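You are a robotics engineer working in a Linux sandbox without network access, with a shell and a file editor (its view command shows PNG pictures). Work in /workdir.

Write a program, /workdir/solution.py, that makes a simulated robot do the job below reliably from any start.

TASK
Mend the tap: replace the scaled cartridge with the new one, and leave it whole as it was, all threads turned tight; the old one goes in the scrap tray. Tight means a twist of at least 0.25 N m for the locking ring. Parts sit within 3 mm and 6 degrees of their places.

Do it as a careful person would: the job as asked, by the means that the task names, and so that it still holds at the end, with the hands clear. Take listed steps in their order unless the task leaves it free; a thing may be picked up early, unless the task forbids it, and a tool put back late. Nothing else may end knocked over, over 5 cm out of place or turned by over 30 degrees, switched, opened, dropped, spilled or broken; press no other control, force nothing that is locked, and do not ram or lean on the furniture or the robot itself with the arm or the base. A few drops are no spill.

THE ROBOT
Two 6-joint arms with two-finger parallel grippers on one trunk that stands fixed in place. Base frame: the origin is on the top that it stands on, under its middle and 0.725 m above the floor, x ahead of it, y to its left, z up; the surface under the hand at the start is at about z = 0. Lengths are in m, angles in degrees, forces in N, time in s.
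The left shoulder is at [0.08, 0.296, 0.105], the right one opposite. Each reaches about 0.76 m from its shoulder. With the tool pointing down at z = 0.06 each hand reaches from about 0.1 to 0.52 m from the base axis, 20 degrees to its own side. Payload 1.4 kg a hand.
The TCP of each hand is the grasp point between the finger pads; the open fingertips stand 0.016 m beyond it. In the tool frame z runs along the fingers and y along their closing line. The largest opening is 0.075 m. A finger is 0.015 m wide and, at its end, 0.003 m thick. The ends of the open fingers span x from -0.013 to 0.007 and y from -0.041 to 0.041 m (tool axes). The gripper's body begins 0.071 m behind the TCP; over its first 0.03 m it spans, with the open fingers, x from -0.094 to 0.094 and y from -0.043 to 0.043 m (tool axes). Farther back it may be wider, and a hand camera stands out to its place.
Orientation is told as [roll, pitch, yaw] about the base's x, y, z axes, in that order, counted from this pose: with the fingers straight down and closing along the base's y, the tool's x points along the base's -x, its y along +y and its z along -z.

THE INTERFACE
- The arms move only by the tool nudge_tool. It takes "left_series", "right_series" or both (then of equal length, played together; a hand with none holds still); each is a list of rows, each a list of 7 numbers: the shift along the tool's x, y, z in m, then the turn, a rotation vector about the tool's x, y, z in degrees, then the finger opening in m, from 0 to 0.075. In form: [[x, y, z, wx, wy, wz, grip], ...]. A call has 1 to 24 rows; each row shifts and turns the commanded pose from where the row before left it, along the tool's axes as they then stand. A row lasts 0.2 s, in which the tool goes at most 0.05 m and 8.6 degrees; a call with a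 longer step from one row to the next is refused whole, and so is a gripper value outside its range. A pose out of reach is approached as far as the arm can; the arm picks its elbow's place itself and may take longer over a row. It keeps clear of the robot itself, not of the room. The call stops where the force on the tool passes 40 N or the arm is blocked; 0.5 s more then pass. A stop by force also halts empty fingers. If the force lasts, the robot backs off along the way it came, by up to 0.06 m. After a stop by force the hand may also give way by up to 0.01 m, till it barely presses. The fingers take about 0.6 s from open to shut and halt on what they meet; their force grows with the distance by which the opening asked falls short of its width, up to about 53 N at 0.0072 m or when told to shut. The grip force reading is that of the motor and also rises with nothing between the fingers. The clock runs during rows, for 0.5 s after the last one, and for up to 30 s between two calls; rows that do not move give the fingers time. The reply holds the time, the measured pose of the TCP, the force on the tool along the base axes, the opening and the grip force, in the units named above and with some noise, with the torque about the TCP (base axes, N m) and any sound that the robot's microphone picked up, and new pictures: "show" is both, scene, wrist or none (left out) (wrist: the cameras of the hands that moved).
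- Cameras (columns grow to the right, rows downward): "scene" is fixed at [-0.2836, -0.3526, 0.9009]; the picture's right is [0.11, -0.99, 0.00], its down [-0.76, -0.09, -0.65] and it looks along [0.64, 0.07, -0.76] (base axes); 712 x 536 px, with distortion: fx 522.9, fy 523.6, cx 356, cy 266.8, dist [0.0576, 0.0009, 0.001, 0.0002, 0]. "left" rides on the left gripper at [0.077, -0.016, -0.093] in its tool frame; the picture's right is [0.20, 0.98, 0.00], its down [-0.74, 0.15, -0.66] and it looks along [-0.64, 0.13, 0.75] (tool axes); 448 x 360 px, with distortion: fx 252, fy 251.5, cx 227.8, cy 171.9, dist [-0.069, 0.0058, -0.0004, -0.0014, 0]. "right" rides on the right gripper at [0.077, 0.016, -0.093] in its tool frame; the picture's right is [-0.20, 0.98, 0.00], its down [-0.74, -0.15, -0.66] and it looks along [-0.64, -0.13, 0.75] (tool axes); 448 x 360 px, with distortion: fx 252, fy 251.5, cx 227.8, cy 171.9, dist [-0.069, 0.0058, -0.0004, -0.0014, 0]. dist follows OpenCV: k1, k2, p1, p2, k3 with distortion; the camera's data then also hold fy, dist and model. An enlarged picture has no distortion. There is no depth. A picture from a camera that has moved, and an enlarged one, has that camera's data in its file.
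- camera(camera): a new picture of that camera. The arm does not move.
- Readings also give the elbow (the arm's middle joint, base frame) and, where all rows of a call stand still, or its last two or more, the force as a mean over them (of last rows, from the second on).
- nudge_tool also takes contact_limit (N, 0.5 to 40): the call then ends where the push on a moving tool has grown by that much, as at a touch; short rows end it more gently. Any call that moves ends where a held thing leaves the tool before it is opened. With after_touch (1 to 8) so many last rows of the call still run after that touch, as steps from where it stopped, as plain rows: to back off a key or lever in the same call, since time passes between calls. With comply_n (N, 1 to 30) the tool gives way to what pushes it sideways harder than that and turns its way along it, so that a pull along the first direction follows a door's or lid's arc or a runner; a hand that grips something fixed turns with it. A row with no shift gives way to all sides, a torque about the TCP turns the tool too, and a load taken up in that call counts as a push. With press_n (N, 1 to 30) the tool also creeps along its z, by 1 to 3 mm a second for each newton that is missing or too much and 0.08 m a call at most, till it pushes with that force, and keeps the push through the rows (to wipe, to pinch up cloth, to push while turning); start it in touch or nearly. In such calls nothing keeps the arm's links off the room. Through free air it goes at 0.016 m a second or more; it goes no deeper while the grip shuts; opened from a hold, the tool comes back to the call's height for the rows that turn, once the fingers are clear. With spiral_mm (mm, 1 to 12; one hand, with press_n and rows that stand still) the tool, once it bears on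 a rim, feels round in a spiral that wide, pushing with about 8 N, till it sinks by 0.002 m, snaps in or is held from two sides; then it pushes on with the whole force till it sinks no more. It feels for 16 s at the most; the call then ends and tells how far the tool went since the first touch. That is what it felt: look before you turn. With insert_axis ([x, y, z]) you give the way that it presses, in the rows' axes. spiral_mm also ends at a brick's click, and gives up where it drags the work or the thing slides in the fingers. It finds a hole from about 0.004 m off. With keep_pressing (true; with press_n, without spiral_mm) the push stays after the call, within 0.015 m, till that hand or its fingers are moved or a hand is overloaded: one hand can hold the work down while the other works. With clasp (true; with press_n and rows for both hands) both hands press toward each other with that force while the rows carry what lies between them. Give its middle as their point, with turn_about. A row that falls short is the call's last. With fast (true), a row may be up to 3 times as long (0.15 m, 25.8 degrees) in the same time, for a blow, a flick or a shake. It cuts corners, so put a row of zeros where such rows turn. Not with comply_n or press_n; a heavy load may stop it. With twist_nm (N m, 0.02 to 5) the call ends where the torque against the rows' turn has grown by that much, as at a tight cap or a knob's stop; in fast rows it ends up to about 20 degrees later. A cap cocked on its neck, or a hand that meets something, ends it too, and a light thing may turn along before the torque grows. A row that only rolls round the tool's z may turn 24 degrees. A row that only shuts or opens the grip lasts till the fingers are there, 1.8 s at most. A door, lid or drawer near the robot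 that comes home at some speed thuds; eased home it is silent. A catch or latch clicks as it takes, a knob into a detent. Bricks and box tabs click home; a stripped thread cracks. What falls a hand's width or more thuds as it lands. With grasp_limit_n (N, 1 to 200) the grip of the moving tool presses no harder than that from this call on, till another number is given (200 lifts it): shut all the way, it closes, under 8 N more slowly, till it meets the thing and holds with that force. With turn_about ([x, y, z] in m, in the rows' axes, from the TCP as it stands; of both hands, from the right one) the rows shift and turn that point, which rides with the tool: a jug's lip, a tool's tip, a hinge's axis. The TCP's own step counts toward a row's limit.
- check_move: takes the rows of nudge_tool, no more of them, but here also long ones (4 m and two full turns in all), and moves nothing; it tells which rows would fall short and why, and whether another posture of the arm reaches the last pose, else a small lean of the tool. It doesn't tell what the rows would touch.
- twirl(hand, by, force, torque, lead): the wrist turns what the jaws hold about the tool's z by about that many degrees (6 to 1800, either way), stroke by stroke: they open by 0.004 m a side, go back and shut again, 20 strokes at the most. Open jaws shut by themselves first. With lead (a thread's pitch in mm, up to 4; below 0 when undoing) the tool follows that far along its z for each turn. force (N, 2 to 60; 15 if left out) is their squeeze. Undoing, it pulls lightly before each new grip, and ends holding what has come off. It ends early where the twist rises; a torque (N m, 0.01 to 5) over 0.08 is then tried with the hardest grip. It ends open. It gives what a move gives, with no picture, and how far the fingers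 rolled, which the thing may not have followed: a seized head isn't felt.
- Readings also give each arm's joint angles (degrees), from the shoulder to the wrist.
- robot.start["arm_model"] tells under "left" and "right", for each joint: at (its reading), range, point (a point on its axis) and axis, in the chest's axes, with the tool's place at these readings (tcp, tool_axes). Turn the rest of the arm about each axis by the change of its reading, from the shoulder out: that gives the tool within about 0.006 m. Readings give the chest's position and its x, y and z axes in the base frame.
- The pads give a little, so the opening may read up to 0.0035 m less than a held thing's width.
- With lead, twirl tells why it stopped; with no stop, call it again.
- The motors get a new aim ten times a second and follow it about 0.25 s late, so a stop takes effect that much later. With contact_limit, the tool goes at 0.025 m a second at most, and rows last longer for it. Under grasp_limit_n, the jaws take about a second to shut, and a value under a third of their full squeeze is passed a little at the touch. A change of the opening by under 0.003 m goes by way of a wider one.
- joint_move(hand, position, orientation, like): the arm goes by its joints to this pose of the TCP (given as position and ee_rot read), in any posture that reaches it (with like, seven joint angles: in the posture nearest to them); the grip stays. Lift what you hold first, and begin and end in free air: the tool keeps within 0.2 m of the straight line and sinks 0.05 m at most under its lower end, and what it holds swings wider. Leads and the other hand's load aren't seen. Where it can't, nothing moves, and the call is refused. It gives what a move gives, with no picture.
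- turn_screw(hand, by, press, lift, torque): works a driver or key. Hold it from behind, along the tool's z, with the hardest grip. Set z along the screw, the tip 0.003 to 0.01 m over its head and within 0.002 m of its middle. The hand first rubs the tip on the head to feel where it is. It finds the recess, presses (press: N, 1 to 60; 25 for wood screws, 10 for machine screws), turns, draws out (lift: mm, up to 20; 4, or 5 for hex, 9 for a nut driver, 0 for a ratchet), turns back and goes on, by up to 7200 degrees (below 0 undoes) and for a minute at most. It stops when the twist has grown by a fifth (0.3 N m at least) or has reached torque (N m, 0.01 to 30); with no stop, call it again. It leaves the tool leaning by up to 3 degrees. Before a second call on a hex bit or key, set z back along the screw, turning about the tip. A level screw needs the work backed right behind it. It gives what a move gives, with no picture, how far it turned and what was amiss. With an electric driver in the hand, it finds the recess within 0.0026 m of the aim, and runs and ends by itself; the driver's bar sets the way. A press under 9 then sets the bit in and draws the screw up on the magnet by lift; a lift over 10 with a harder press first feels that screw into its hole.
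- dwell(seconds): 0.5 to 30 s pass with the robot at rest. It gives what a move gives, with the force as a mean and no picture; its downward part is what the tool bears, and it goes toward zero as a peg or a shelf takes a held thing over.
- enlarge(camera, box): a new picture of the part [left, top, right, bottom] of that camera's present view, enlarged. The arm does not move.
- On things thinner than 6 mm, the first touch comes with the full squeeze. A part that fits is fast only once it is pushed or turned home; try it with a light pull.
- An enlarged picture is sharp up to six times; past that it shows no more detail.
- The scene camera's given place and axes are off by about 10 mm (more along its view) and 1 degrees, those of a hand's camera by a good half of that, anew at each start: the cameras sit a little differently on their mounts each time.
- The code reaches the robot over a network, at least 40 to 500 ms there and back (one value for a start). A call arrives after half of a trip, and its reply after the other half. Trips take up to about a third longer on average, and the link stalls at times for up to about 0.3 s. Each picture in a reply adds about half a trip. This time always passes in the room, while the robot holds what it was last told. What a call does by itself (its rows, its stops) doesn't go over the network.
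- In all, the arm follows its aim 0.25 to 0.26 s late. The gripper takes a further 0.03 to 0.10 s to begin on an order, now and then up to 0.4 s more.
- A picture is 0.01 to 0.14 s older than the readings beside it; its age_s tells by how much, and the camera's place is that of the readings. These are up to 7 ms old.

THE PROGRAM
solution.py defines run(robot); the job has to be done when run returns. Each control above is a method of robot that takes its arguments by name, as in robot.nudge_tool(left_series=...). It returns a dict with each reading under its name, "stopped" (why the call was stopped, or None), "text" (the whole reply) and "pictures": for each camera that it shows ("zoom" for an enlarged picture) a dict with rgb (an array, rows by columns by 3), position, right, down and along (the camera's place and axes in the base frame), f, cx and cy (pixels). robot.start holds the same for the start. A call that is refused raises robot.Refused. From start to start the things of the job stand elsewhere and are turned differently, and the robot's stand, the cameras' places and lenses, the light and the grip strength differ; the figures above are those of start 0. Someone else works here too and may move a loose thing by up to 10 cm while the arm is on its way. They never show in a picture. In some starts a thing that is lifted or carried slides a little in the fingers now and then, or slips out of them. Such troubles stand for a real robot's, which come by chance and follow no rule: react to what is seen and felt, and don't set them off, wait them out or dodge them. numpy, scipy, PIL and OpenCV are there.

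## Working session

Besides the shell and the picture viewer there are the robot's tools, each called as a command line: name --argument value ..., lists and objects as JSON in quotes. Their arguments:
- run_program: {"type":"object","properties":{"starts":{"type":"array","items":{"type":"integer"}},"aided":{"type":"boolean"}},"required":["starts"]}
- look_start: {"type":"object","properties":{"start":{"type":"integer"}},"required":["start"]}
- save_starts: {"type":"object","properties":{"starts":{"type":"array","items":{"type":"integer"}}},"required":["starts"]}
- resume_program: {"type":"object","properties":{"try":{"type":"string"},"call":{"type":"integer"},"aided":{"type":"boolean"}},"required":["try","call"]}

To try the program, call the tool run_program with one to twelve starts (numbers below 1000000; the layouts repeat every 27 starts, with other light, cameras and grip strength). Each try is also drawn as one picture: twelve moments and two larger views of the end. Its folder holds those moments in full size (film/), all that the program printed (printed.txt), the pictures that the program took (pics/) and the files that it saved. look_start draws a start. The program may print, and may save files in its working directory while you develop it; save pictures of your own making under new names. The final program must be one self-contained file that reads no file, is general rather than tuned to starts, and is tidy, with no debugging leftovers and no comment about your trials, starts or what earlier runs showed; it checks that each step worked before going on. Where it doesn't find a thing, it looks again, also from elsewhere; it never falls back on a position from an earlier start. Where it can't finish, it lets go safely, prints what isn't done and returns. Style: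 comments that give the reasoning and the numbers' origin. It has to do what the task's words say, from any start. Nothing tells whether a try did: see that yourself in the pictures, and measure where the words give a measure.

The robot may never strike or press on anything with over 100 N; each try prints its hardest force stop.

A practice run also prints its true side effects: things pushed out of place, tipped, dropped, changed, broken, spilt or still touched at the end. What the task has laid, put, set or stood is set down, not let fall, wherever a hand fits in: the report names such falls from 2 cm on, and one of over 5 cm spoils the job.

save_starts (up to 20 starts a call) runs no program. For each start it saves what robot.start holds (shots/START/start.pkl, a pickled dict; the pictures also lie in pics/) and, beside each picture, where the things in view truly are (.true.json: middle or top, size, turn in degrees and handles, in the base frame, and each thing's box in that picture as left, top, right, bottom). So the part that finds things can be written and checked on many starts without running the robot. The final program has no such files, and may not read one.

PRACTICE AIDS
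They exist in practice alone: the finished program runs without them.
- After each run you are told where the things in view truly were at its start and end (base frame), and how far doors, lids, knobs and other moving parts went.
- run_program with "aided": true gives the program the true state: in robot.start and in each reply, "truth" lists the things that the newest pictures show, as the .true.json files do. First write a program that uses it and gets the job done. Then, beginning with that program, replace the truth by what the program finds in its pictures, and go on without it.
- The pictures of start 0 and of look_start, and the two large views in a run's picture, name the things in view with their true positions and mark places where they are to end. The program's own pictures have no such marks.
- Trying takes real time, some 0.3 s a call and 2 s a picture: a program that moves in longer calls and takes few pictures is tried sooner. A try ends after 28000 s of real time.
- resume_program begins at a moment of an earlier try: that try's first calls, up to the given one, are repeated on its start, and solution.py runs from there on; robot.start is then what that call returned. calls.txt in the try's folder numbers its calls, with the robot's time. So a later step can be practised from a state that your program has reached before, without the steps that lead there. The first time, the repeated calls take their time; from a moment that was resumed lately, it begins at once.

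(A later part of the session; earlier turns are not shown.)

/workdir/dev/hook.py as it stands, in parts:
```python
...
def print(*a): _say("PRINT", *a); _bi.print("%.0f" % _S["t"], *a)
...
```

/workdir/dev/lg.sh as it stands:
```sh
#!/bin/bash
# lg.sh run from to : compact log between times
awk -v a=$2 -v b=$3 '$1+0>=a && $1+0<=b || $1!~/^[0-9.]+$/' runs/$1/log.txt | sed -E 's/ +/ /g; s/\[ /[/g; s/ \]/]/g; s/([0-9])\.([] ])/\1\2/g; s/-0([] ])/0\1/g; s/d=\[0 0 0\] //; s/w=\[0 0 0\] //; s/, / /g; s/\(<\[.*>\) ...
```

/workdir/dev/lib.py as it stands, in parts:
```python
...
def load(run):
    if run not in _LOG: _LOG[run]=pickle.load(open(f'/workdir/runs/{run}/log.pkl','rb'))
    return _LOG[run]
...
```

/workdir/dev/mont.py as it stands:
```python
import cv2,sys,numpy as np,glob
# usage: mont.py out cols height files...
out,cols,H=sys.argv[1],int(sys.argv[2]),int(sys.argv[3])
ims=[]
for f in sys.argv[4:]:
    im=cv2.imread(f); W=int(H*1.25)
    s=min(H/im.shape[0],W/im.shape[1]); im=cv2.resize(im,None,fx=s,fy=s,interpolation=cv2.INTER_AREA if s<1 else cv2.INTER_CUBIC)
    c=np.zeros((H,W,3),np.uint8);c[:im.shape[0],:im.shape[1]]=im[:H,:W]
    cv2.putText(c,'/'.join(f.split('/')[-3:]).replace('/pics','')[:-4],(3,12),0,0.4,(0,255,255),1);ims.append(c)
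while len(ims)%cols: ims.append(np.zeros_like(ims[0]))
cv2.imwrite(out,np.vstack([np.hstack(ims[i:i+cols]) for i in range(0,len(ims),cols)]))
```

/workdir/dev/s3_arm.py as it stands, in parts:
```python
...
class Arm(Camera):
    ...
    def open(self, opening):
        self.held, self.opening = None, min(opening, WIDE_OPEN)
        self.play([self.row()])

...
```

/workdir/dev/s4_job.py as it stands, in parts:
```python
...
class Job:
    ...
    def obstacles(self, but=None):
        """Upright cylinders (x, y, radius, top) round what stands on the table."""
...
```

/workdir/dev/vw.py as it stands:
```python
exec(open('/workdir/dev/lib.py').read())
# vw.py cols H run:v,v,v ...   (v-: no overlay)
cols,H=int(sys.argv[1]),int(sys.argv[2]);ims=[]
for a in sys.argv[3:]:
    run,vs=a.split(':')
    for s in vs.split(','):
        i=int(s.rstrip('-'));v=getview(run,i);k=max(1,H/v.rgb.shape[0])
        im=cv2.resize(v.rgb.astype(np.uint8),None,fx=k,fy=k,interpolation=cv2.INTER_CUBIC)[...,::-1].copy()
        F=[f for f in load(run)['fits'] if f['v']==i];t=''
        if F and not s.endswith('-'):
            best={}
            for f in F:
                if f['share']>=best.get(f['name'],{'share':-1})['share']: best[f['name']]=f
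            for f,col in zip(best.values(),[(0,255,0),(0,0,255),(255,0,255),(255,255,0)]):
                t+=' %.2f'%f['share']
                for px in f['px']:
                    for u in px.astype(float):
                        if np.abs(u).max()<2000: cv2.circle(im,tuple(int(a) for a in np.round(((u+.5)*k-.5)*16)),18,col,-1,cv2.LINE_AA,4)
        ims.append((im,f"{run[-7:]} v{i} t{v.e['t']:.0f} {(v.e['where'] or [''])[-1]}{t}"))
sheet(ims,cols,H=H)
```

run_program --starts '[0,1,2,3,4,5,7,9,10,11,14,19]' --aided true

```text
start 0: the program ran to its end; ended at 293 s after 201 calls; force stops 0; side effects: none; picture: runs/014_start0/film.png
truly, at the start (base frame, m): new cartridge middle [0.151, 0.062, 0.033], turned -75.0 degrees; cover dome middle [0.301, -0.124, 0.07], turned -45.0 degrees; tap handle middle [0.281, -0.144, 0.103], turned -45.0 degrees; scrap tray top [0.433, -0.524, 0.004], turned -76.0 degrees; scrap tray middle [0.433, -0.524, 0.011], turned -76.0 degrees; leaflet middle [0.557, 0.132, 0.133], turned -34.0 degrees
truly, at the end (base frame, m): new cartridge middle [0.301, -0.124, 0.075], turned -118.0 degrees; locking ring middle [0.396, -0.267, 0.013], turned -132.0 degrees; cover dome middle [0.257, -0.388, 0.018], turned -119.0 degrees; tap handle middle [0.161, -0.103, 0.013], turned -25.0 degrees; scaled cartridge middle [0.445, -0.536, 0.037], turned -125.0 degrees; scrap tray top [0.433, -0.524, 0.004], turned -76.0 degrees; leaflet middle [0.557, 0.132, 0.133], turned -34.0 degrees; scrap tray middle [0.433, -0.524, 0.011], turned -76.0 degrees
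281 new cartridge sits (np.float64(0.0008381257998092244), np.float64(0.00031153831987941336))
292 Not done: the locking ring is not where it was

start 1: the program ran to its end; ended at 459 s after 355 calls; force stops 0; side effects: none; picture: runs/014_start1/film.png
truly, at the start (base frame, m): new cartridge middle [0.366, -0.091, 0.033], turned 138.0 degrees; cover dome middle [0.265, -0.159, 0.07], turned -45.0 degrees; tap handle middle [0.245, -0.179, 0.103], turned -45.0 degrees; scrap tray top [0.46, -0.586, 0.004], turned -23.0 degrees; scrap tray middle [0.46, -0.586, 0.011], turned -23.0 degrees; leaflet middle [0.584, 0.014, 0.133], turned -41.0 degrees
truly, at the end (base frame, m): new cartridge middle [0.265, -0.159, 0.075], turned 137.0 degrees; cover dome middle [0.265, -0.159, 0.07], turned -41.0 degrees; tap handle middle [0.286, -0.333, 0.013], turned -97.0 degrees; scaled cartridge middle [0.457, -0.583, 0.037], turned -114.0 degrees; scrap tray top [0.46, -0.586, 0.004], turned -23.0 degrees; scrap tray middle [0.46, -0.586, 0.011], turned -23.0 degrees; leaflet middle [0.584, 0.014, 0.133], turned -41.0 degrees
253 new cartridge sits (np.float64(0.0005343449170532241), np.float64(-5.416985198977503e-05))
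409 locking ring sits (np.float64(-0.0022767177671542127), np.float64(-0.008705995745012754))
446 cover dome sits (np.float64(0.0007075391751516086), np.float64(-0.0016890664718818957))
458 Not done: the handle is not where it was

start 2: the program ran to its end; ended at 470 s after 384 calls; force stops 0; side effects: mx handle is still touched; picture: runs/014_start2/film.png
truly, at the start (base frame, m): new cartridge middle [0.382, 0.277, 0.033], turned -86.0 degrees; cover dome middle [0.275, -0.15, 0.07], turned -90.0 degrees; tap handle middle [0.247, -0.15, 0.103], turned -90.0 degrees; scrap tray top [0.076, -0.554, 0.004], turned -135.0 degrees; leaflet middle [0.654, -0.263, 0.133], turned -80.0 degrees; scrap tray middle [0.076, -0.554, 0.011], turned -135.0 degrees
truly, at the end (base frame, m): new cartridge middle [0.275, -0.151, 0.075], turned 160.0 degrees; locking ring middle [0.275, -0.15, 0.069], turned 52.0 degrees; cover dome middle [0.275, -0.15, 0.07], turned -93.0 degrees; tap handle middle [0.292, -0.305, 0.039], turned -110.0 degrees; scaled cartridge middle [0.076, -0.566, 0.037], turned 149.0 degrees; scrap tray top [0.076, -0.554, 0.004], turned -135.0 degrees; leaflet middle [0.654, -0.263, 0.133], turned -80.0 degrees; scrap tray middle [0.076, -0.554, 0.011], turned -135.0 degrees
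265 new cartridge sits (np.float64(0.0006186707810095851), np.float64(-0.0018339518824648446))
419 locking ring sits (np.float64(-0.002350949630797544), np.float64(0.6752702154886937))
456 cover dome sits (np.float64(0.0010802630283632958), np.float64(0.002280302253939697))
469 Not done: the hand cannot bring the handle to its seat

start 3: the program ran to its end; ended at 36 s after 36 calls; force stops 0; side effects: none; picture: runs/014_start3/film.png
truly, at the start (base frame, m): new cartridge middle [0.15, -0.194, 0.033], turned -129.0 degrees; cover dome middle [0.075, -0.1, 0.07], turned 90.0 degrees; tap handle middle [0.103, -0.1, 0.103], turned 90.0 degrees; scrap tray top [0.274, 0.252, 0.004], turned 93.0 degrees; scrap tray middle [0.274, 0.252, 0.011], turned 93.0 degrees
truly, at the end (base frame, m): new cartridge middle [0.15, -0.194, 0.033], turned -129.0 degrees; cover dome middle [0.075, -0.1, 0.07], turned 90.0 degrees; tap handle middle [0.177, 0.054, 0.013], turned -119.0 degrees; scaled cartridge middle [0.075, -0.1, 0.075], turned 90.0 degrees; scrap tray top [0.274, 0.252, 0.004], turned 93.0 degrees; scrap tray middle [0.274, 0.252, 0.011], turned 93.0 degrees; leaflet middle [-0.219, -0.032, 0.133], turned 101.0 degrees
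36 Not done: the handle left the fingers

start 4: the program ran to its end; ended at 430 s after 380 calls; force stops 0; side effects: mx handle is still touched; picture: runs/014_start4/film.png
truly, at the start (base frame, m): new cartridge middle [0.103, -0.064, 0.033], turned 162.0 degrees; cover dome middle [0.371, -0.194, 0.07], turned -45.0 degrees; tap handle middle [0.351, -0.214, 0.103], turned -45.0 degrees; scrap tray top [0.553, -0.442, 0.004], turned -63.0 degrees; scrap tray middle [0.553, -0.442, 0.011], turned -63.0 degrees; leaflet middle [0.614, 0.06, 0.133], turned -49.0 degrees
truly, at the end (base frame, m): new cartridge middle [0.371, -0.194, 0.075], turned 87.0 degrees; cover dome middle [0.371, -0.194, 0.07], turned -40.0 degrees; tap handle middle [0.273, -0.388, 0.037], turned -79.0 degrees; scaled cartridge middle [0.554, -0.448, 0.037], turned -82.0 degrees; scrap tray top [0.553, -0.442, 0.004], turned -63.0 degrees; scrap tray middle [0.553, -0.442, 0.011], turned -63.0 degrees; leaflet middle [0.614, 0.06, 0.133], turned -49.0 degrees
219 new cartridge sits (np.float64(0.0007179109521641275), np.float64(0.00033671179000792264))
371 locking ring sits (np.float64(-0.002314363235349587), np.float64(0.0166858852295899))
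415 cover dome sits (np.float64(0.00036187119570083026), np.float64(-0.0016616480639496465))
430 Not done: the hand cannot bring the handle to its seat

start 5: the program ran to its end; ended at 457 s after 323 calls; force stops 0; side effects: none; picture: runs/014_start5/film.png
truly, at the start (base frame, m): new cartridge middle [0.125, -0.036, 0.033], turned 24.0 degrees; cover dome middle [0.301, -0.124, 0.07], turned -45.0 degrees; tap handle middle [0.281, -0.144, 0.103], turned -45.0 degrees; scrap tray top [0.387, -0.565, 0.004], turned -48.0 degrees; scrap tray middle [0.387, -0.565, 0.011], turned -48.0 degrees; leaflet middle [0.552, 0.031, 0.133], turned -49.0 degrees
truly, at the end (base frame, m): new cartridge middle [0.3, -0.124, 0.075], turned -20.0 degrees; locking ring middle [0.301, -0.124, 0.069], turned 67.0 degrees; cover dome middle [0.175, -0.448, 0.018], turned -124.0 degrees; tap handle middle [0.332, -0.296, 0.013], turned -89.0 degrees; scaled cartridge middle [0.398, -0.571, 0.037], turned -120.0 degrees; scrap tray top [0.387, -0.565, 0.004], turned -48.0 degrees; scrap tray middle [0.387, -0.565, 0.011], turned -48.0 degrees; leaflet middle [0.552, 0.031, 0.133], turned -49.0 degrees
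263 new cartridge sits (np.float64(0.0007605038849611556), np.float64(0.0004999962057987836))
445 locking ring sits (np.float64(-0.0025004650414275353), np.float64(-0.054810224501112094))
457 Not done: the cover dome is not where it was

start 7: the program ran to its end; ended at 443 s after 379 calls; force stops 0; side effects: mx handle is still touched; picture: runs/014_start7/film.png
truly, at the start (base frame, m): new cartridge middle [0.355, 0.06, 0.033], turned -76.0 degrees; cover dome middle [0.371, -0.194, 0.07], turned -45.0 degrees; tap handle middle [0.351, -0.214, 0.103], turned -45.0 degrees; scrap tray top [0.525, -0.513, 0.004], turned -35.0 degrees; scrap tray middle [0.525, -0.513, 0.011], turned -35.0 degrees; leaflet middle [0.699, -0.034, 0.133], turned -52.0 degrees
truly, at the end (base frame, m): new cartridge middle [0.371, -0.194, 0.075], turned -165.0 degrees; cover dome middle [0.371, -0.194, 0.07], turned -64.0 degrees; tap handle middle [0.215, -0.123, 0.04], turned -9.0 degrees; scaled cartridge middle [0.538, -0.498, 0.037], turned -86.0 degrees; scrap tray top [0.525, -0.513, 0.004], turned -35.0 degrees; leaflet middle [0.699, -0.034, 0.133], turned -52.0 degrees
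237 new cartridge sits (np.float64(0.0005306336583126986), np.float64(0.00014696180356896544))
393 locking ring sits (np.float64(-0.0021361197654016575), np.float64(0.0019592949637411857))
428 cover dome sits (np.float64(0.00031769284021024996), np.float64(-0.0068543612501841865))
443 Not done: the hand cannot bring the handle to its seat

start 9: the program ran to its end; ended at 50 s after 51 calls; force stops 0; side effects: mx dome is still touched; picture: runs/014_start9/film.png
truly, at the start (base frame, m): new cartridge middle [0.267, -0.116, 0.033], turned -36.0 degrees; cover dome middle [0.336, -0.23, 0.07], turned -45.0 degrees; tap handle middle [0.316, -0.25, 0.103], turned -45.0 degrees; scrap tray top [0.456, -0.585, 0.004], turned -92.0 degrees; scrap tray middle [0.456, -0.585, 0.011], turned -92.0 degrees; leaflet middle [0.626, -0.086, 0.133], turned -59.0 degrees
truly, at the end (base frame, m): new cartridge middle [0.267, -0.116, 0.033], turned -36.0 degrees; locking ring middle [0.336, -0.23, 0.069], turned -45.0 degrees; cover dome middle [0.426, -0.372, 0.018], turned -68.0 degrees; tap handle middle [0.266, -0.413, 0.013], turned -85.0 degrees; scaled cartridge middle [0.336, -0.23, 0.075], turned -45.0 degrees; scrap tray top [0.456, -0.585, 0.004], turned -92.0 degrees; scrap tray middle [0.456, -0.585, 0.011], turned -92.0 degrees; leaflet middle [0.626, -0.086, 0.133], turned -59.0 degrees
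50 Not done: the cover dome left the fingers

start 10: the program ran to its end; ended at 245 s after 192 calls; force stops 0; side effects: none; picture: runs/014_start10/film.png
truly, at the start (base frame, m): new cartridge middle [0.148, 0.094, 0.033], turned -110.0 degrees; cover dome middle [0.275, 0.15, 0.07], turned -90.0 degrees; tap handle middle [0.247, 0.15, 0.103], turned -90.0 degrees; scrap tray top [0.229, -0.287, 0.004], turned -64.0 degrees; scrap tray middle [0.229, -0.287, 0.011], turned -64.0 degrees; leaflet middle [0.614, 0.039, 0.133], turned -100.0 degrees
truly, at the end (base frame, m): new cartridge middle [0.107, 0.016, 0.033], turned -102.0 degrees; locking ring middle [0.327, 0.461, 0.013], turned -79.0 degrees; cover dome middle [0.2, -0.012, 0.018], turned -127.0 degrees; tap handle middle [0.298, 0.317, 0.013], turned -74.0 degrees; scaled cartridge middle [0.215, -0.319, 0.037], turned 91.0 degrees; scrap tray top [0.229, -0.287, 0.004], turned -64.0 degrees; scrap tray middle [0.229, -0.287, 0.011], turned -64.0 degrees
245 Not done: the new cartridge is not where it was

start 11: the program ran to its end; ended at 222 s after 163 calls; force stops 0; side effects: none; picture: runs/014_start11/film.png
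truly, at the start (base frame, m): new cartridge middle [0.019, -0.114, 0.033], turned 5.0 degrees; cover dome middle [0.125, -0.15, 0.07], turned 90.0 degrees; tap handle middle [0.153, -0.15, 0.103], turned 90.0 degrees; scrap tray top [0.308, 0.235, 0.004], turned 117.0 degrees; scrap tray middle [0.308, 0.235, 0.011], turned 117.0 degrees
truly, at the end (base frame, m): new cartridge middle [0.019, -0.114, 0.033], turned 5.0 degrees; locking ring middle [0.25, -0.465, 0.013], turned -66.0 degrees; cover dome middle [0.313, -0.348, 0.018], turned 19.0 degrees; tap handle middle [0.332, -0.219, 0.013], turned 94.0 degrees; scaled cartridge middle [0.23, -0.006, 0.033], turned 92.0 degrees; scrap tray top [0.308, 0.235, 0.004], turned 117.0 degrees; scrap tray middle [0.308, 0.235, 0.011], turned 117.0 degrees; leaflet middle [-0.175, -0.039, 0.133], turned 86.0 degrees
222 Not done: the scaled cartridge is not where it was

start 14: the program ran to its end; ended at 471 s after 347 calls; force stops 0; side effects: mx handle is still touched; picture: runs/014_start14/film.png
truly, at the start (base frame, m): new cartridge middle [0.214, 0.045, 0.033], turned -168.0 degrees; cover dome middle [0.265, -0.088, 0.07], turned -45.0 degrees; tap handle middle [0.245, -0.108, 0.103], turned -45.0 degrees; scrap tray top [0.483, -0.479, 0.004], turned -83.0 degrees; scrap tray middle [0.483, -0.479, 0.011], turned -83.0 degrees; leaflet middle [0.477, 0.116, 0.133], turned -48.0 degrees
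truly, at the end (base frame, m): new cartridge middle [0.265, -0.089, 0.075], turned 179.0 degrees; cover dome middle [0.265, -0.088, 0.07], turned -48.0 degrees; tap handle middle [0.235, -0.453, 0.039], turned -132.0 degrees; scaled cartridge middle [0.485, -0.48, 0.037], turned -117.0 degrees; scrap tray top [0.483, -0.479, 0.004], turned -83.0 degrees; scrap tray middle [0.483, -0.479, 0.011], turned -83.0 degrees; leaflet middle [0.477, 0.116, 0.133], turned -48.0 degrees
245 new cartridge sits (np.float64(0.00044602810238045937), np.float64(-0.0009730637210935468))
414 locking ring sits (np.float64(-0.0021458724546655553), np.float64(0.36909987505091757))
451 cover dome sits (np.float64(0.0009836133149087184), np.float64(1.2535251188876024e-06))
470 Not done: the hand cannot bring the handle to its seat

start 19: the program ran to its end; ended at 197 s after 163 calls; force stops 0; side effects: none; picture: runs/014_start19/film.png
truly, at the start (base frame, m): new cartridge middle [0.149, 0.017, 0.033], turned -60.0 degrees; cover dome middle [0.301, -0.124, 0.07], turned -45.0 degrees; tap handle middle [0.281, -0.144, 0.103], turned -45.0 degrees; scrap tray top [0.421, -0.56, 0.004], turned -42.0 degrees; scrap tray middle [0.421, -0.56, 0.011], turned -42.0 degrees; leaflet middle [0.621, 0.017, 0.133], turned -35.0 degrees
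truly, at the end (base frame, m): new cartridge middle [0.149, 0.017, 0.033], turned -60.0 degrees; locking ring middle [0.148, -0.095, 0.013], turned -81.0 degrees; cover dome middle [0.381, -0.29, 0.018], turned -84.0 degrees; tap handle middle [0.233, -0.422, 0.013], turned -120.0 degrees; scaled cartridge middle [0.418, -0.561, 0.037], turned -115.0 degrees; scrap tray top [0.421, -0.56, 0.004], turned -42.0 degrees; leaflet middle [0.621, 0.017, 0.133], turned -35.0 degrees
197 Not done: the new cartridge is not where it was
```

```bash
cd /workdir; for s in 0 1 5 10 11 19; do echo "== $s"; dev/lg.sh 014_start$s 0 999 140 | tail -13 | grep -v -E "CHOOSE|= <\[0|CALIB"; done
```

```text
== 0
 285.4 fit v52 ring 0.90/129 [3.3 -0.5 -3.9][-0.6 1.3 0] -> <[412.4 -270.4 2.4][-1.3 -3.5 0]>
 285.4 fit v52 ring 0.12/17 [0.4 0.7 1.7][-0.3 0.4 0] -> <[393.1 -265.1 13.7][-1 -4.4 0]>
 285.4 fit v52 ring 0.08/11 [1.1 -0.9 -1.2][0.1 0 0] -> <[405 -306.7 10.9][-0.6 -4.8 0]>
 285.4 fit v52 ring 0.06/6 [0 0.3 -0.1][0 0 0] -> <[359.8 -265.5 5.9][-0.7 -4.8 0]>
 285.4 = <[412.4 -270.4 2.4][-1.3 -3.5 0]>
 285.4 TAKE right locking ring <[412.4 -270.4 2.4][-1.3 -3.5 0]> <[0 0 22][180 0 180]>
 288.7 #198 r 1r g=66 -> p=[367.1 -269.5 168.8] e=[0.1 -10.8 5.7] F=[-1.9 -0.8 0.1] Tz=-0.03 o=65.2
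 290.5 #199 r 4r d=[-25.2 -4.3 123.2] w=[2.4 7.2 5.6] g=66 -> p=[411.9 -270 55.8] e=[-0.9 -3.4 -0.2] F=[2.7 -0.4 0.8] Tz=-0.02 o=65.2
 290.5 fit v53 ring 0.07/10 [-0.4 -0.3 -1.6][0 0 0] -> <[412.1 -270.7 0.8][-1.3 -3.5 0]>
 292.5 #201 r 3r d=[-10.5 -0.5 -109.5] w=[-1.7 -6.7 0.1] g=66 -> p=[409.3 -267.7 157.1] e=[0.2 -9.2 -0.1] F=[-2.6 0.4 -2.1] Tz=0.0 o=65.2
 292.5 PRINT Not done: the locking ring is not where it was
== 1
 449.2 TAKE right handle <[314.8 -337.2 -9.4][-1.9 -0.5 -97]> <[0 0 22][180 0 -90]>
 451.6 #347 r 1r g=60 -> p=[283.1 -329.2 165.9] e=[0.0 -10.6 -7.8] F=[0.2 0.7 0.0] Tz=-0.04 o=61.6
 453.1 #348 r 4r d=[-20.5 -2.5 129.7] w=[0.3 12.5 -0.9] g=60 -> p=[315 -336.4 46] e=[-0.2 1.8 -7.1] F=[-1.5 0.2 0.8] Tz=0.0 o=60.8
 453.1 fit v92 handle 0.51/48 [0 -1.4 1.9][-0.4 0 -0.4] -> <[313.4 -337 -7.5][-2.3 -0.5 -97.4]>
 454.3 #350 r 1r d=[-0.2 -0.7 17.8] w=[0.3 0.5 0.5] g=60 -> p=[315.2 -336.3 27.5] e=[-0.5 2.5 -7.5] F=[0.3 -0.2 1.8] Tz=0.02 o=60.8
 454.3 fit v93 handle 0.46/44 [0.2 0.5 1][-0.2 0 -0.1] -> <[313.9 -337.3 -6.5][-2.4 -0.5 -97.5]>
 455.6 #352 r 1r d=[0.4 -0.7 12] g=60 -> p=[313.9 -336.6 16] e=[-0.5 2.6 -7.5] F=[-0.7 -0.4 0.8] Tz=-0.01 o=60.2
 456.5 #353 r 1r d=[-1.1 -0.5 0.5] w=[0 -0.2 0] g=60 -> p=[313.6 -337.4 16] e=[-0.5 2.6 -7.7] F=[-1.4 -0.2 2.1] Tz=0.0 o=60.4
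 456.5 fit v94 handle 0.31/30 [-1.1 0.8 -0.9][-0.2 -0.1 1.6] -> <[314.8 -336.3 -7.4][-2.6 -0.5 -95.9]>
 458.5 #355 r 4r d=[-5.4 -0.8 -148.4] w=[-0.3 -12.6 0.1] g=60 -> p=[314.9 -339.1 159.5] e=[-0.3 -9.6 -7.3] F=[1.2 -0.7 1.5] Tz=0.02 o=60.4
 458.5 PRINT Not done: the handle is not where it was
== 5
 450.8 SEE_PART right cover dome [223 -483.4 0] 0.04
 450.8 fit v76 dome 0.71/82 [-1.5 1.9 3.1][-1.3 0.2 0] -> <[223.5 -483.6 -2.8][0.6 0.6 0]>
 450.8 fit v76 dome 0.18/19 [0.4 1.1 -0.6][0.2 0.2 0] -> <[212.3 -461.3 5.4][2.1 0.5 0]>
 450.8 fit v76 dome 0.05/6 [0.4 0.9 -1][-0.3 -0.3 0] -> <[225.3 -522.5 -7][1.5 0.1 0]>
 450.8 = <[223.5 -483.6 -2.8][0.6 0.6 0]>
 450.8 TAKE right cover dome <[223.5 -483.6 -2.8][0.6 0.6 0]> <[0 0 24][180 0 135]>
 453.5 #320 r 1r g=73 -> p=[205.6 -461.9 167.1] e=[0.2 -10.0 -47.9] F=[0.2 0.8 0.1] Tz=0.01 o=72.8
 455.1 #321 r 4r d=[-16.1 -0.6 114.1] w=[-0.3 10.8 -2.9] g=73 -> p=[223.9 -485.2 57.8] e=[0.3 0.3 -45.5] F=[-0.3 -0.1 1.0] Tz=0.0 o=72.8
 455.1 fit v77 dome 0.07/8 [1.5 0.3 -0.1][0 -0.1 0] -> <[224.9 -483.2 -3][0.6 0.5 0]>
 456.9 #323 r 3r d=[-5.8 0 -106.6] w=[0.8 -10.3 0] g=73 -> p=[224 -484 156.7] e=[-0.5 -8.8 -45.3] F=[-1.4 0.3 -2.8] Tz=-0.02 o=72.8
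 456.9 PRINT Not done: the cover dome is not where it was
== 10
 239.8 SEE_PART left new cartridge [117.1 88.5 0] 0.04
 239.8 fit v51 new_cartridge 0.94/97 [1.6 -2.6 -3][-0.7 1.2 0] -> <[149.7 96.9 3.1][-0.8 0.7 0]>
 239.8 fit v51 new_cartridge 0.06/7 [-1 0.9 -0.1][-0.3 0 0] -> <[141.1 129.5 -0.1][-0.3 -0.4 0]>
 239.8 = <[149.7 96.9 3.1][-0.8 0.7 0]>
 239.8 TAKE left new cartridge <[149.7 96.9 3.1][-0.8 0.7 0]> <[0 0 39][180 0 120]>
 242.2 #189 l 1r g=51 -> p=[109.1 117.2 163.3] e=[-0.2 -10.1 -74.7] F=[0.3 0.1 -0.4] Tz=-0.02 o=50.5
 243.7 #190 l 4r d=[-22.1 34.6 74.9] w=[-1.7 9.6 -14.6] g=51 -> p=[151 97.7 95.9] e=[-0.9 -0.9 -60.2] F=[-0.2 -0.1 2.2] Tz=-0.02 o=50.5
 243.7 fit v52 new_cartridge 0.00/0 [0 0 0][0 0 0] -> <[149.7 96.9 3.1][-0.8 0.7 0]>
 245.1 #192 l 2r d=[-3.9 -1 -68.8] w=[0.1 -8.9 0.1] g=51 -> p=[152.2 98.3 159.7] e=[-1.0 -8.6 -60.3] F=[-1.0 2.9 -1.9] Tz=-0.05 o=50.5
 245.1 PRINT Not done: the new cartridge is not where it was
== 11
 213.8 fit v43 old_cartridge 0.60/46 [5.1 -7.6 -5.7][0.2 -0.5 0] -> <[237.2 -25.2 6.3][0.2 -0.5 0]>
 213.8 fit v43 old_cartridge 0.19/19 [-1.3 -1.7 -0.6][-0.4 0.6 0] -> <[222.8 -8.3 11.4][-0.4 0.6 0]>
 213.8 = <[237.2 -25.2 6.3][0.2 -0.5 0]>
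 213.8 TAKE left scaled cartridge <[237.2 -25.2 6.3][0.2 -0.5 0]> <[0 0 39][180 0 120]>
 217.1 #158 l 1r g=51 -> p=[208.7 33.4 164.9] e=[0.0 -10.3 -60.5] F=[0.0 1.0 -0.3] Tz=0.01 o=51.2
 218.6 #159 l 4r d=[-54.9 -5 79.5] w=[-0.6 10.2 -0.5] g=51 -> p=[237.5 -25.1 100.5] e=[0.2 -0.5 -60.3] F=[-2.2 4.1 -1.2] Tz=0.01 o=51.2
 218.6 fit v44 old_cartridge 0.41/43 [-1.8 2.4 0.3][-0.2 0.1 0] -> <[235.4 -22.8 6.6][0 -0.4 0]>
 220.3 #161 l 3r d=[3.8 -1.1 40.7] w=[-0.1 0.2 -0.4] g=51 -> p=[234.3 -23.1 58] e=[0.3 -0.1 -60.0] F=[0.2 -1.3 0.6] Tz=-0.01 o=51.2
 220.3 fit v45 old_cartridge 0.34/35 [-1.4 -0.4 -0.9][0.5 -0.6 0] -> <[234 -23.2 5.7][0.5 -0.9 0]>
 222.0 #163 l 3r d=[-6.2 0.1 -106.5] w=[0.5 -10 0] g=51 -> p=[234.9 -22.4 156.6] e=[0.2 -8.8 -59.8] F=[-3.8 3.7 -2.9] Tz=0.05 o=51.2
 222.0 PRINT Not done: the scaled cartridge is not where it was
== 19
 192.0 SEE_PART right new cartridge [128.4 7.9 0] 0.04
 192.0 fit v41 new_cartridge 0.91/94 [4.1 7.8 -10.1][1 0.3 0] -> <[155.5 5.4 1.8][-0.3 0.4 0]>
 192.0 fit v41 new_cartridge 0.08/8 [-1.4 -0.7 -0.5][0 0 0] -> <[145.1 -32.9 11.5][-1.2 0 0]>
 192.0 = <[155.5 5.4 1.8][-0.3 0.4 0]>
 192.0 TAKE right new cartridge <[155.5 5.4 1.8][-0.3 0.4 0]> <[0 0 39][180 0 -105]>
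 194.3 #160 r 1r g=51 -> p=[119.9 -22.3 165.6] e=[0.1 -10.5 77.6] F=[-0.6 -2.0 -0.4] Tz=-0.02 o=50.8
 195.8 #161 r 4r d=[-25.5 -28.6 79.6] w=[0.3 10.9 2.5] g=51 -> p=[154.7 10.1 94.3] e=[0.0 0.2 74.9] F=[0.3 0.2 1.8] Tz=0.0 o=50.8
 195.8 fit v42 new_cartridge 0.10/11 [-0.7 1.3 -0.4][-0.2 -0.1 0] -> <[154.8 6.7 1.4][-0.5 0.3 0]>
 197.1 #163 r 2r d=[-2.9 -0.2 -70.5] w=[0.3 -10.1 0] g=51 -> p=[156.2 7.6 161.2] e=[0.0 -9.3 74.7] F=[-1.1 -1.2 -1.8] Tz=-0.01 o=50.8
 197.1 PRINT Not done: the new cartridge is not where it was
```

```bash
cd /workdir; for s in 3 9 2; do echo "== $s"; dev/lg.sh 014_start$s 0 999 190 | tail -9; done
```

```text
== 3
 31.6 #32 r 1r g=0 gl30 -> p=[67.6 -83.3 116.4] e=[3.4 -3.7 17.4] F=[-0.1 2.4 2.7] Tz=-0.02 o=42.9
 31.6 LIFT right <[71.6 -75.1 5.5][-2.7 -4.3 92.8]> 0.116
 33.0 #33 r 4r d=[0 0 -26.4] g=0 -> p=[66.5 -85.2 139.6] e=[3.1 -3.7 17.6] F=[0.1 1.5 -1.5] Tz=0.04 o=42.9 heard: pop
 33.0 fit v19 handle 0.68/50 [-0.3 0.6 -0.8][-0.3 0 0.2] -> <[65.9 -83.6 117.5][-2.9 -3.8 92.9]>
 33.0 PARK right (right)
 33.0 = ([265 -140 0],[310 -370 0],[265 -460 0],[205 45 0])
 33.0 SET_DOWN right [265 -140 0]
 35.5 #36 r 13r d=[-150.3 -140.9 -18.1] w=[-0.3 -4 -21.2] g=0 -> p=[156.7 -109.3 167.6] e=[6.9 -9.9 27.3] F=[0.1 -1.4 -1.3] Tz=0.02 o=9.2 STOP9
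 35.5 PRINT Not done: the handle left the fingers
== 9
 48.4 fit v20 dome 0.29/28 [-0.4 -0.3 -0.6][-0.2 0.2 -0.1] -> <[426.8 -376.5 19.1][1.5 2.9 -72.1]>
 48.4 fit v20 dome 0.24/24 [-0.6 -0.8 -0.5][-0.3 0.3 0] -> <[426.4 -376.2 14.2][1.4 3.1 -72.1]>
 48.4 fit v20 dome 0.12/11 [0.6 1.4 -0.7][1.5 -0.8 0] -> <[428.7 -377.5 27.9][3.2 2 -72.2]>
 48.4 fit v20 dome 0.14/13 [0.3 0.4 0.3][0.3 -0.1 0] -> <[424.1 -376.6 25.3][-6.7 7.6 -72.2]>
 48.4 fit v20 dome 0.14/13 [-0.2 -0.3 -0.2][-0.2 -0.1 -0.4] -> <[430.6 -377.9 24.6][10.1 -2.3 -73.1]>
 48.4 fit v20 dome 0.14/13 [0.2 0 -0.4][0.2 -0.3 0.3] -> <[422.7 -376 19.8][-6.8 7.6 -71.9]>
 48.4 fit v20 dome 0.19/17 [0.6 0.8 0.9][-0.8 0.4 -0.1] -> <[432.5 -378.2 21][9.5 -1.8 -72.7]>
 49.9 #51 r 1r d=[1.3 -4.1 12.4] w=[-0.1 0.6 0.1] g=0 -> p=[427.2 -379.9 51.6] e=[3.5 -0.1 -12.1] F=[1.3 0.2 2.2] Tz=-0.04 o=21.8 STOP1
 49.9 PRINT Not done: the cover dome left the fingers
== 2
 465.3 fit v98 handle 0.82/78 [0.6 -0.6 0][-0.4 -0.3 -0.1] -> <[319.8 -314.3 1.3][1.6 0.5 -108]>
 467.0 #381 r 1r g=0 gl30 -> p=[319.4 -313.9 22.6] e=[-0.3 -2.3 12.1] F=[0.8 0.2 1.1] Tz=0.0 o=43.1
 467.0 LIFT right <[319.8 -314.3 1.3][1.6 0.5 -108]> 0.025
 468.4 #382 r 4r d=[-0.3 0 -25.8] g=0 -> p=[317.5 -314 44.6] e=[-0.2 -1.7 12.2] F=[1.8 -0.1 -3.1] Tz=0.03 o=43.1
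 469.4 #383 r 1r d=[-1.3 -0.2 -3.8] w=[0.1 -0.6 0.1] g=0 -> p=[319.2 -313.7 48.2] e=[-0.2 -2.1 12.2] F=[2.6 0.1 -2.4] Tz=-0.03 o=43.1
 469.4 fit v99 handle 0.75/60 [0 0.5 1][0.1 0 0.2] -> <[320.3 -314.2 27.2][1.6 0.6 -107.7]>
 469.4 PUT_ON handle
 469.4 CHOOSE right handle <[273.9 -143.5 92.1][1.4 2.3 -87.7]> 
 469.4 PRINT Not done: the hand cannot bring the handle to its seat
```

```bash
cd /workdir; python3 dev/vw.py 4 330 014_start0:52,53 014_start1:91,92,93,94 014_start11:43,44,45 014_start19:42 014_start9:19,20; cp /tmp/m.png /tmp/m2.png; python3 dev/mont.py /tmp/m.png 3 400 $(for s in 3 9 19; do ls runs/014_start$s/film/* | tail -1; done); dev/lg.sh 014_start9 42 48.4 | head -12
```

```text
 43.1 #44 r 9r d=[0.2 0.4 -65.7] g=0 -> p=[336.7 -233.4 138.4] e=[3.8 1.1 14.5] F=[-2.6 0.0 -2.1] Tz=-0.03 o=56.4 heard: pop
 43.1 fit v18 dome 0.87/80 [-0.5 -1 2.6][0 -0.5 0] -> <[335.5 -231.9 116.7][1.2 3.2 -45.4]>
 43.1 PARK right (right)
 43.1 = ([425 -380 0],[170 -65 0],[285 0 0],[145 -125 0])
 43.1 SET_DOWN right [425 -380 0]
 46.9 #47 r 11r d=[-81.2 -112.7 -9.7] w=[9.4 -11 25.9] g=0 -> p=[424.2 -382 167.6] e=[0.0 -10.2 -12.5] F=[-6.1 2.0 -3.4] Tz=0.0 o=56.4
 48.4 #49 r 3r d=[14.3 -1.6 125] w=[-3.9 11.3 0.3] g=0 -> p=[427.1 -377.4 46.1] e=[3.7 0.6 -12.2] F=[-0.8 -0.2 0.9] Tz=-0.02 o=56.9
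 48.4 fit v20 dome 0.14/13 [-0.2 -0.3 0.8][-1.1 0.7 0] -> <[426.8 -377.1 25.5][0.6 3.4 -72.1]>
 48.4 fit v20 dome 0.29/28 [-0.4 -0.3 -0.6][-0.2 0.2 -0.1] -> <[426.8 -376.5 19.1][1.5 2.9 -72.1]>
 48.4 fit v20 dome 0.24/24 [-0.6 -0.8 -0.5][-0.3 0.3 0] -> <[426.4 -376.2 14.2][1.4 3.1 -72.1]>
 48.4 fit v20 dome 0.12/11 [0.6 1.4 -0.7][1.5 -0.8 0] -> <[428.7 -377.5 27.9][3.2 2 -72.2]>
 48.4 fit v20 dome 0.14/13 [0.3 0.4 0.3][0.3 -0.1 0] -> <[424.1 -376.6 25.3][-6.7 7.6 -72.2]>
```

View /tmp/m2.png

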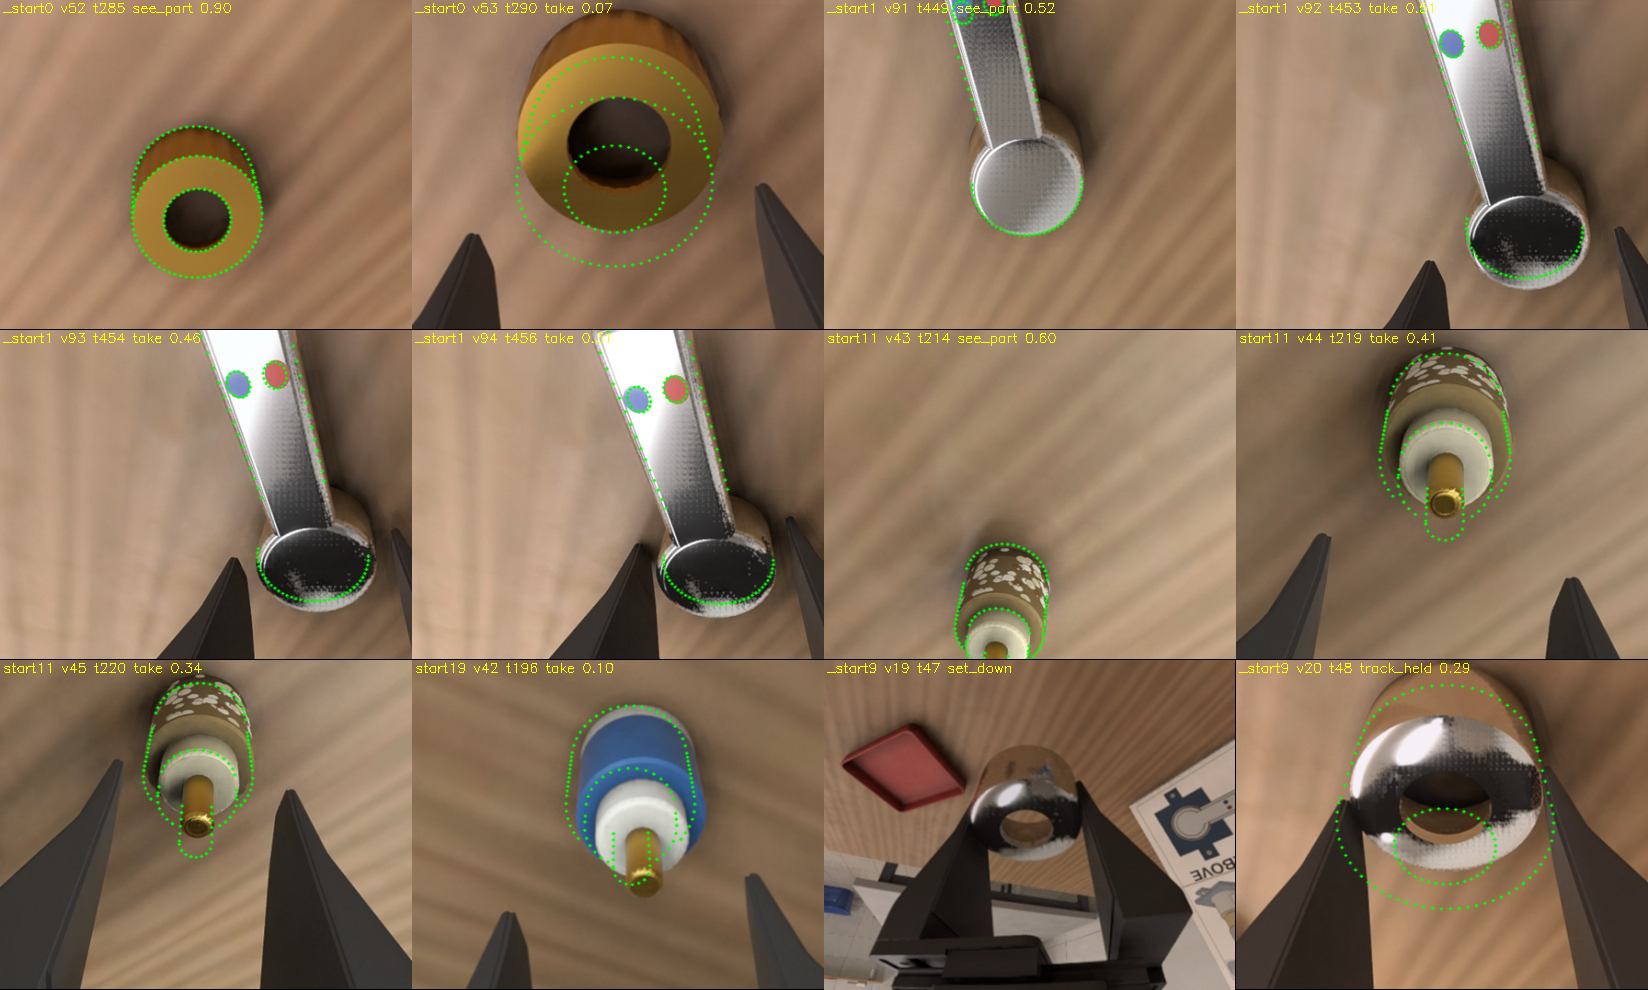

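View /tmp/m.png

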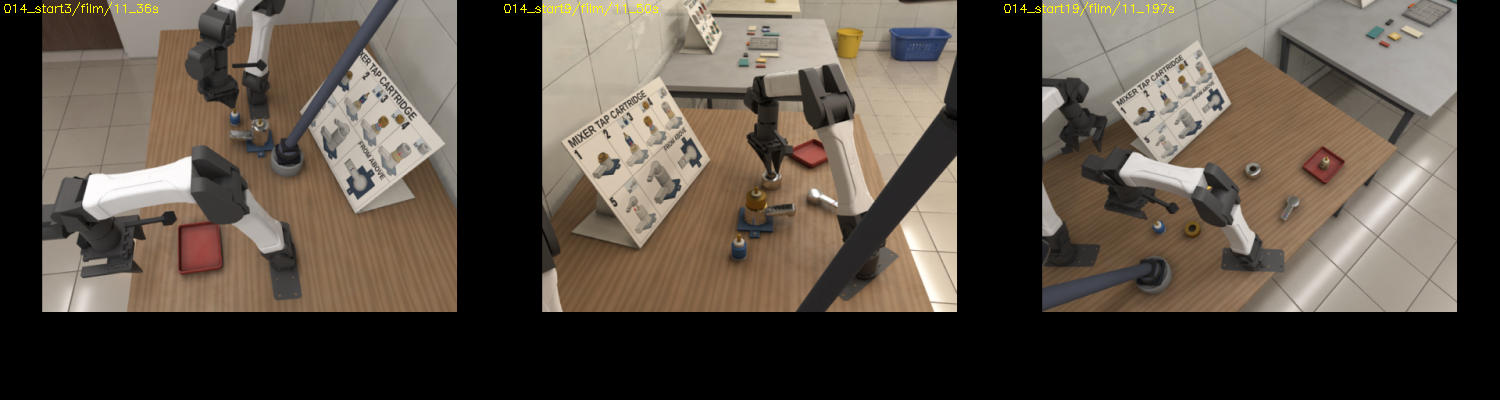

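```bash
cd /workdir
cat > /tmp/a.py <<'E'
exec(open('/workdir/dev/lib.py').read())
for run in ('014_start2','014_start4','014_start7'):
  L=load(run)
  best={}
  for f in L['fits']:
    k=(f['v'],f['name'])
    if f['name']!='outline' and f['share']>=best.get(k,{'share':-1})['share']: best[k]=f
  print(run,' '.join(f"{k[0]}:{k[1][:3]}/{f['where'][-1][:7]}/{f['share']:.2f}" for k,f in best.items()))
E
python3 /tmp/a.py;  grep -A0 -E "^ *[0-9.]+ +REGRIP_RING|= [-0-9.e]+$" runs/014_start2/log.txt | grep "=" | awk '{printf "%.1f ", $3*1000}'
```

```text
014_start2 9:new/see_par/0.93 14:han/track_h/0.88 16:han/track_h/0.69 20:dom/track_h/0.95 22:dom/track_h/0.89 26:<la/sits/0.57 27:<la/sits/0.61 28:<la/sits/0.64 29:<la/sits/0.57 30:<la/sits/0.60 31:<la/sits/0.62 32:<la/sits/0.49 33:rin/track_h/0.95 35:rin/track_h/0.98 39:old/track_h/0.76 41:old/track_h/0.79 44:new/see_par/0.94 45:new/take/0.92 46:new/take/0.91 47:new/take/0.93 48:new/track_h/0.91 50:new/track_h/0.87 52:new/see_par/0.11 53:new/see_par/0.98 54:new/take/0.93 55:new/take/0.93 56:new/take/0.91 57:new/track_h/0.86 58:new/track_h/0.84 60:new/track_h/0.89 62:<la/sits/0.93 64:rin/see_par/0.88 65:rin/take/0.83 66:rin/take/0.87 67:rin/take/0.85 68:rin/track_h/0.95 69:rin/track_h/0.95 71:rin/track_h/0.91 73:<la/sits/0.73 74:<la/sits/0.70 75:<la/sits/0.64 76:<la/sits/0.59 77:<la/sits/0.67 78:<la/sits/0.63 79:<la/sits/0.63 80:<la/sits/0.59 81:<la/sits/0.65 82:<la/sits/0.74 84:dom/see_par/0.72 85:dom/take/0.77 86:dom/take/0.80 87:dom/take/0.83 88:dom/track_h/0.83 89:dom/track_h/0.87 91:dom/track_h/0.91 93:<la/sits/0.45 95:han/see_par/0.71 96:han/take/0.69 97:han/take/0.78 98:han/take/0.82 99:han/track_h/0.75
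014_start4 6:new/see_par/0.22 7:new/see_par/0.05 8:new/see_par/0.98 14:han/track_h/0.85 16:han/track_h/0.81 20:dom/track_h/0.93 22:dom/track_h/0.87 26:<la/sits/0.59 27:<la/sits/0.60 28:<la/sits/0.71 29:<la/sits/0.62 30:<la/sits/0.66 31:<la/sits/0.67 32:<la/sits/0.65 33:rin/track_h/0.98 35:rin/track_h/0.96 39:old/track_h/0.65 41:old/track_h/0.72 43:new/see_par/0.93 44:new/take/0.95 45:new/take/0.89 46:new/take/0.85 47:new/track_h/0.92 48:new/track_h/0.88 50:new/track_h/0.91 52:<la/sits/0.91 54:rin/see_par/0.89 55:rin/see_par/0.90 57:rin/see_par/0.85 58:rin/see_par/0.89 60:rin/see_par/0.88 61:rin/take/0.89 62:rin/take/0.91 63:rin/take/0.87 64:rin/track_h/0.95 65:rin/track_h/0.96 67:rin/track_h/0.92 69:<la/sits/0.59 70:<la/sits/0.61 71:<la/sits/0.60 72:<la/sits/0.57 73:<la/sits/0.54 74:<la/sits/0.60 75:<la/sits/0.55 76:<la/sits/0.59 77:<la/sits/0.65 78:<la/sits/0.64 80:dom/see_par/0.75 81:dom/take/0.86 82:dom/take/0.87 83:dom/take/0.88 84:dom/track_h/0.89 85:dom/track_h/0.94 87:dom/track_h/0.93 89:dom/track_h/0.97 91:<la/sits/0.48 93:han/see_par/0.68 94:han/take/0.36 95:han/take/0.40 96:han/take/0.64 97:han/track_h/0.59
014_start7 12:new/see_par/0.93 17:han/track_h/0.73 19:han/track_h/0.77 23:dom/track_h/0.91 25:dom/track_h/0.91 29:<la/sits/0.64 30:<la/sits/0.66 31:<la/sits/0.70 32:<la/sits/0.70 33:<la/sits/0.69 34:<la/sits/0.70 35:<la/sits/0.77 36:rin/track_h/0.96 38:rin/track_h/0.97 42:old/track_h/0.60 44:old/track_h/0.61 46:new/see_par/0.97 47:new/take/0.97 48:new/take/0.93 49:new/take/0.89 50:new/track_h/0.87 51:new/track_h/0.83 53:new/track_h/0.82 55:<la/sits/0.89 57:rin/see_par/0.89 58:rin/see_par/0.87 60:rin/see_par/0.87 61:rin/see_par/0.66 63:rin/see_par/0.87 64:rin/take/0.83 65:rin/take/0.84 66:rin/take/0.87 67:rin/track_h/0.97 68:rin/track_h/0.96 70:rin/track_h/0.89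 72:<la/sits/0.58 73:<la/sits/0.55 74:<la/sits/0.56 75:<la/sits/0.58 76:<la/sits/0.55 77:<la/sits/0.55 78:<la/sits/0.55 79:<la/sits/0.56 80:<la/sits/0.56 81:<la/sits/0.45 83:dom/see_par/0.78 84:dom/take/0.71 85:dom/take/0.71 86:dom/take/0.75 87:dom/track_h/0.90 88:dom/track_h/0.91 90:dom/track_h/0.85 92:<la/sits/0.45 94:han/see_par/0.56 95:han/take/0.35 96:han/take/0.36 97:han/take/0.42 98:han/track_h/0.49
-1.3 -0.7 0.2 1.0 1.7 2.8 3.5 0.0 2.9 1.7 0.9 0.4 0.1 -0.5 -1.0 -1.4 -2.0 
```

```bash
cd /workdir; python3 dev/vw.py 4 380 014_start2:26,81,93,39,95,97,14,85 014_start4:94,96,16,41
```

```text
(no output)
```

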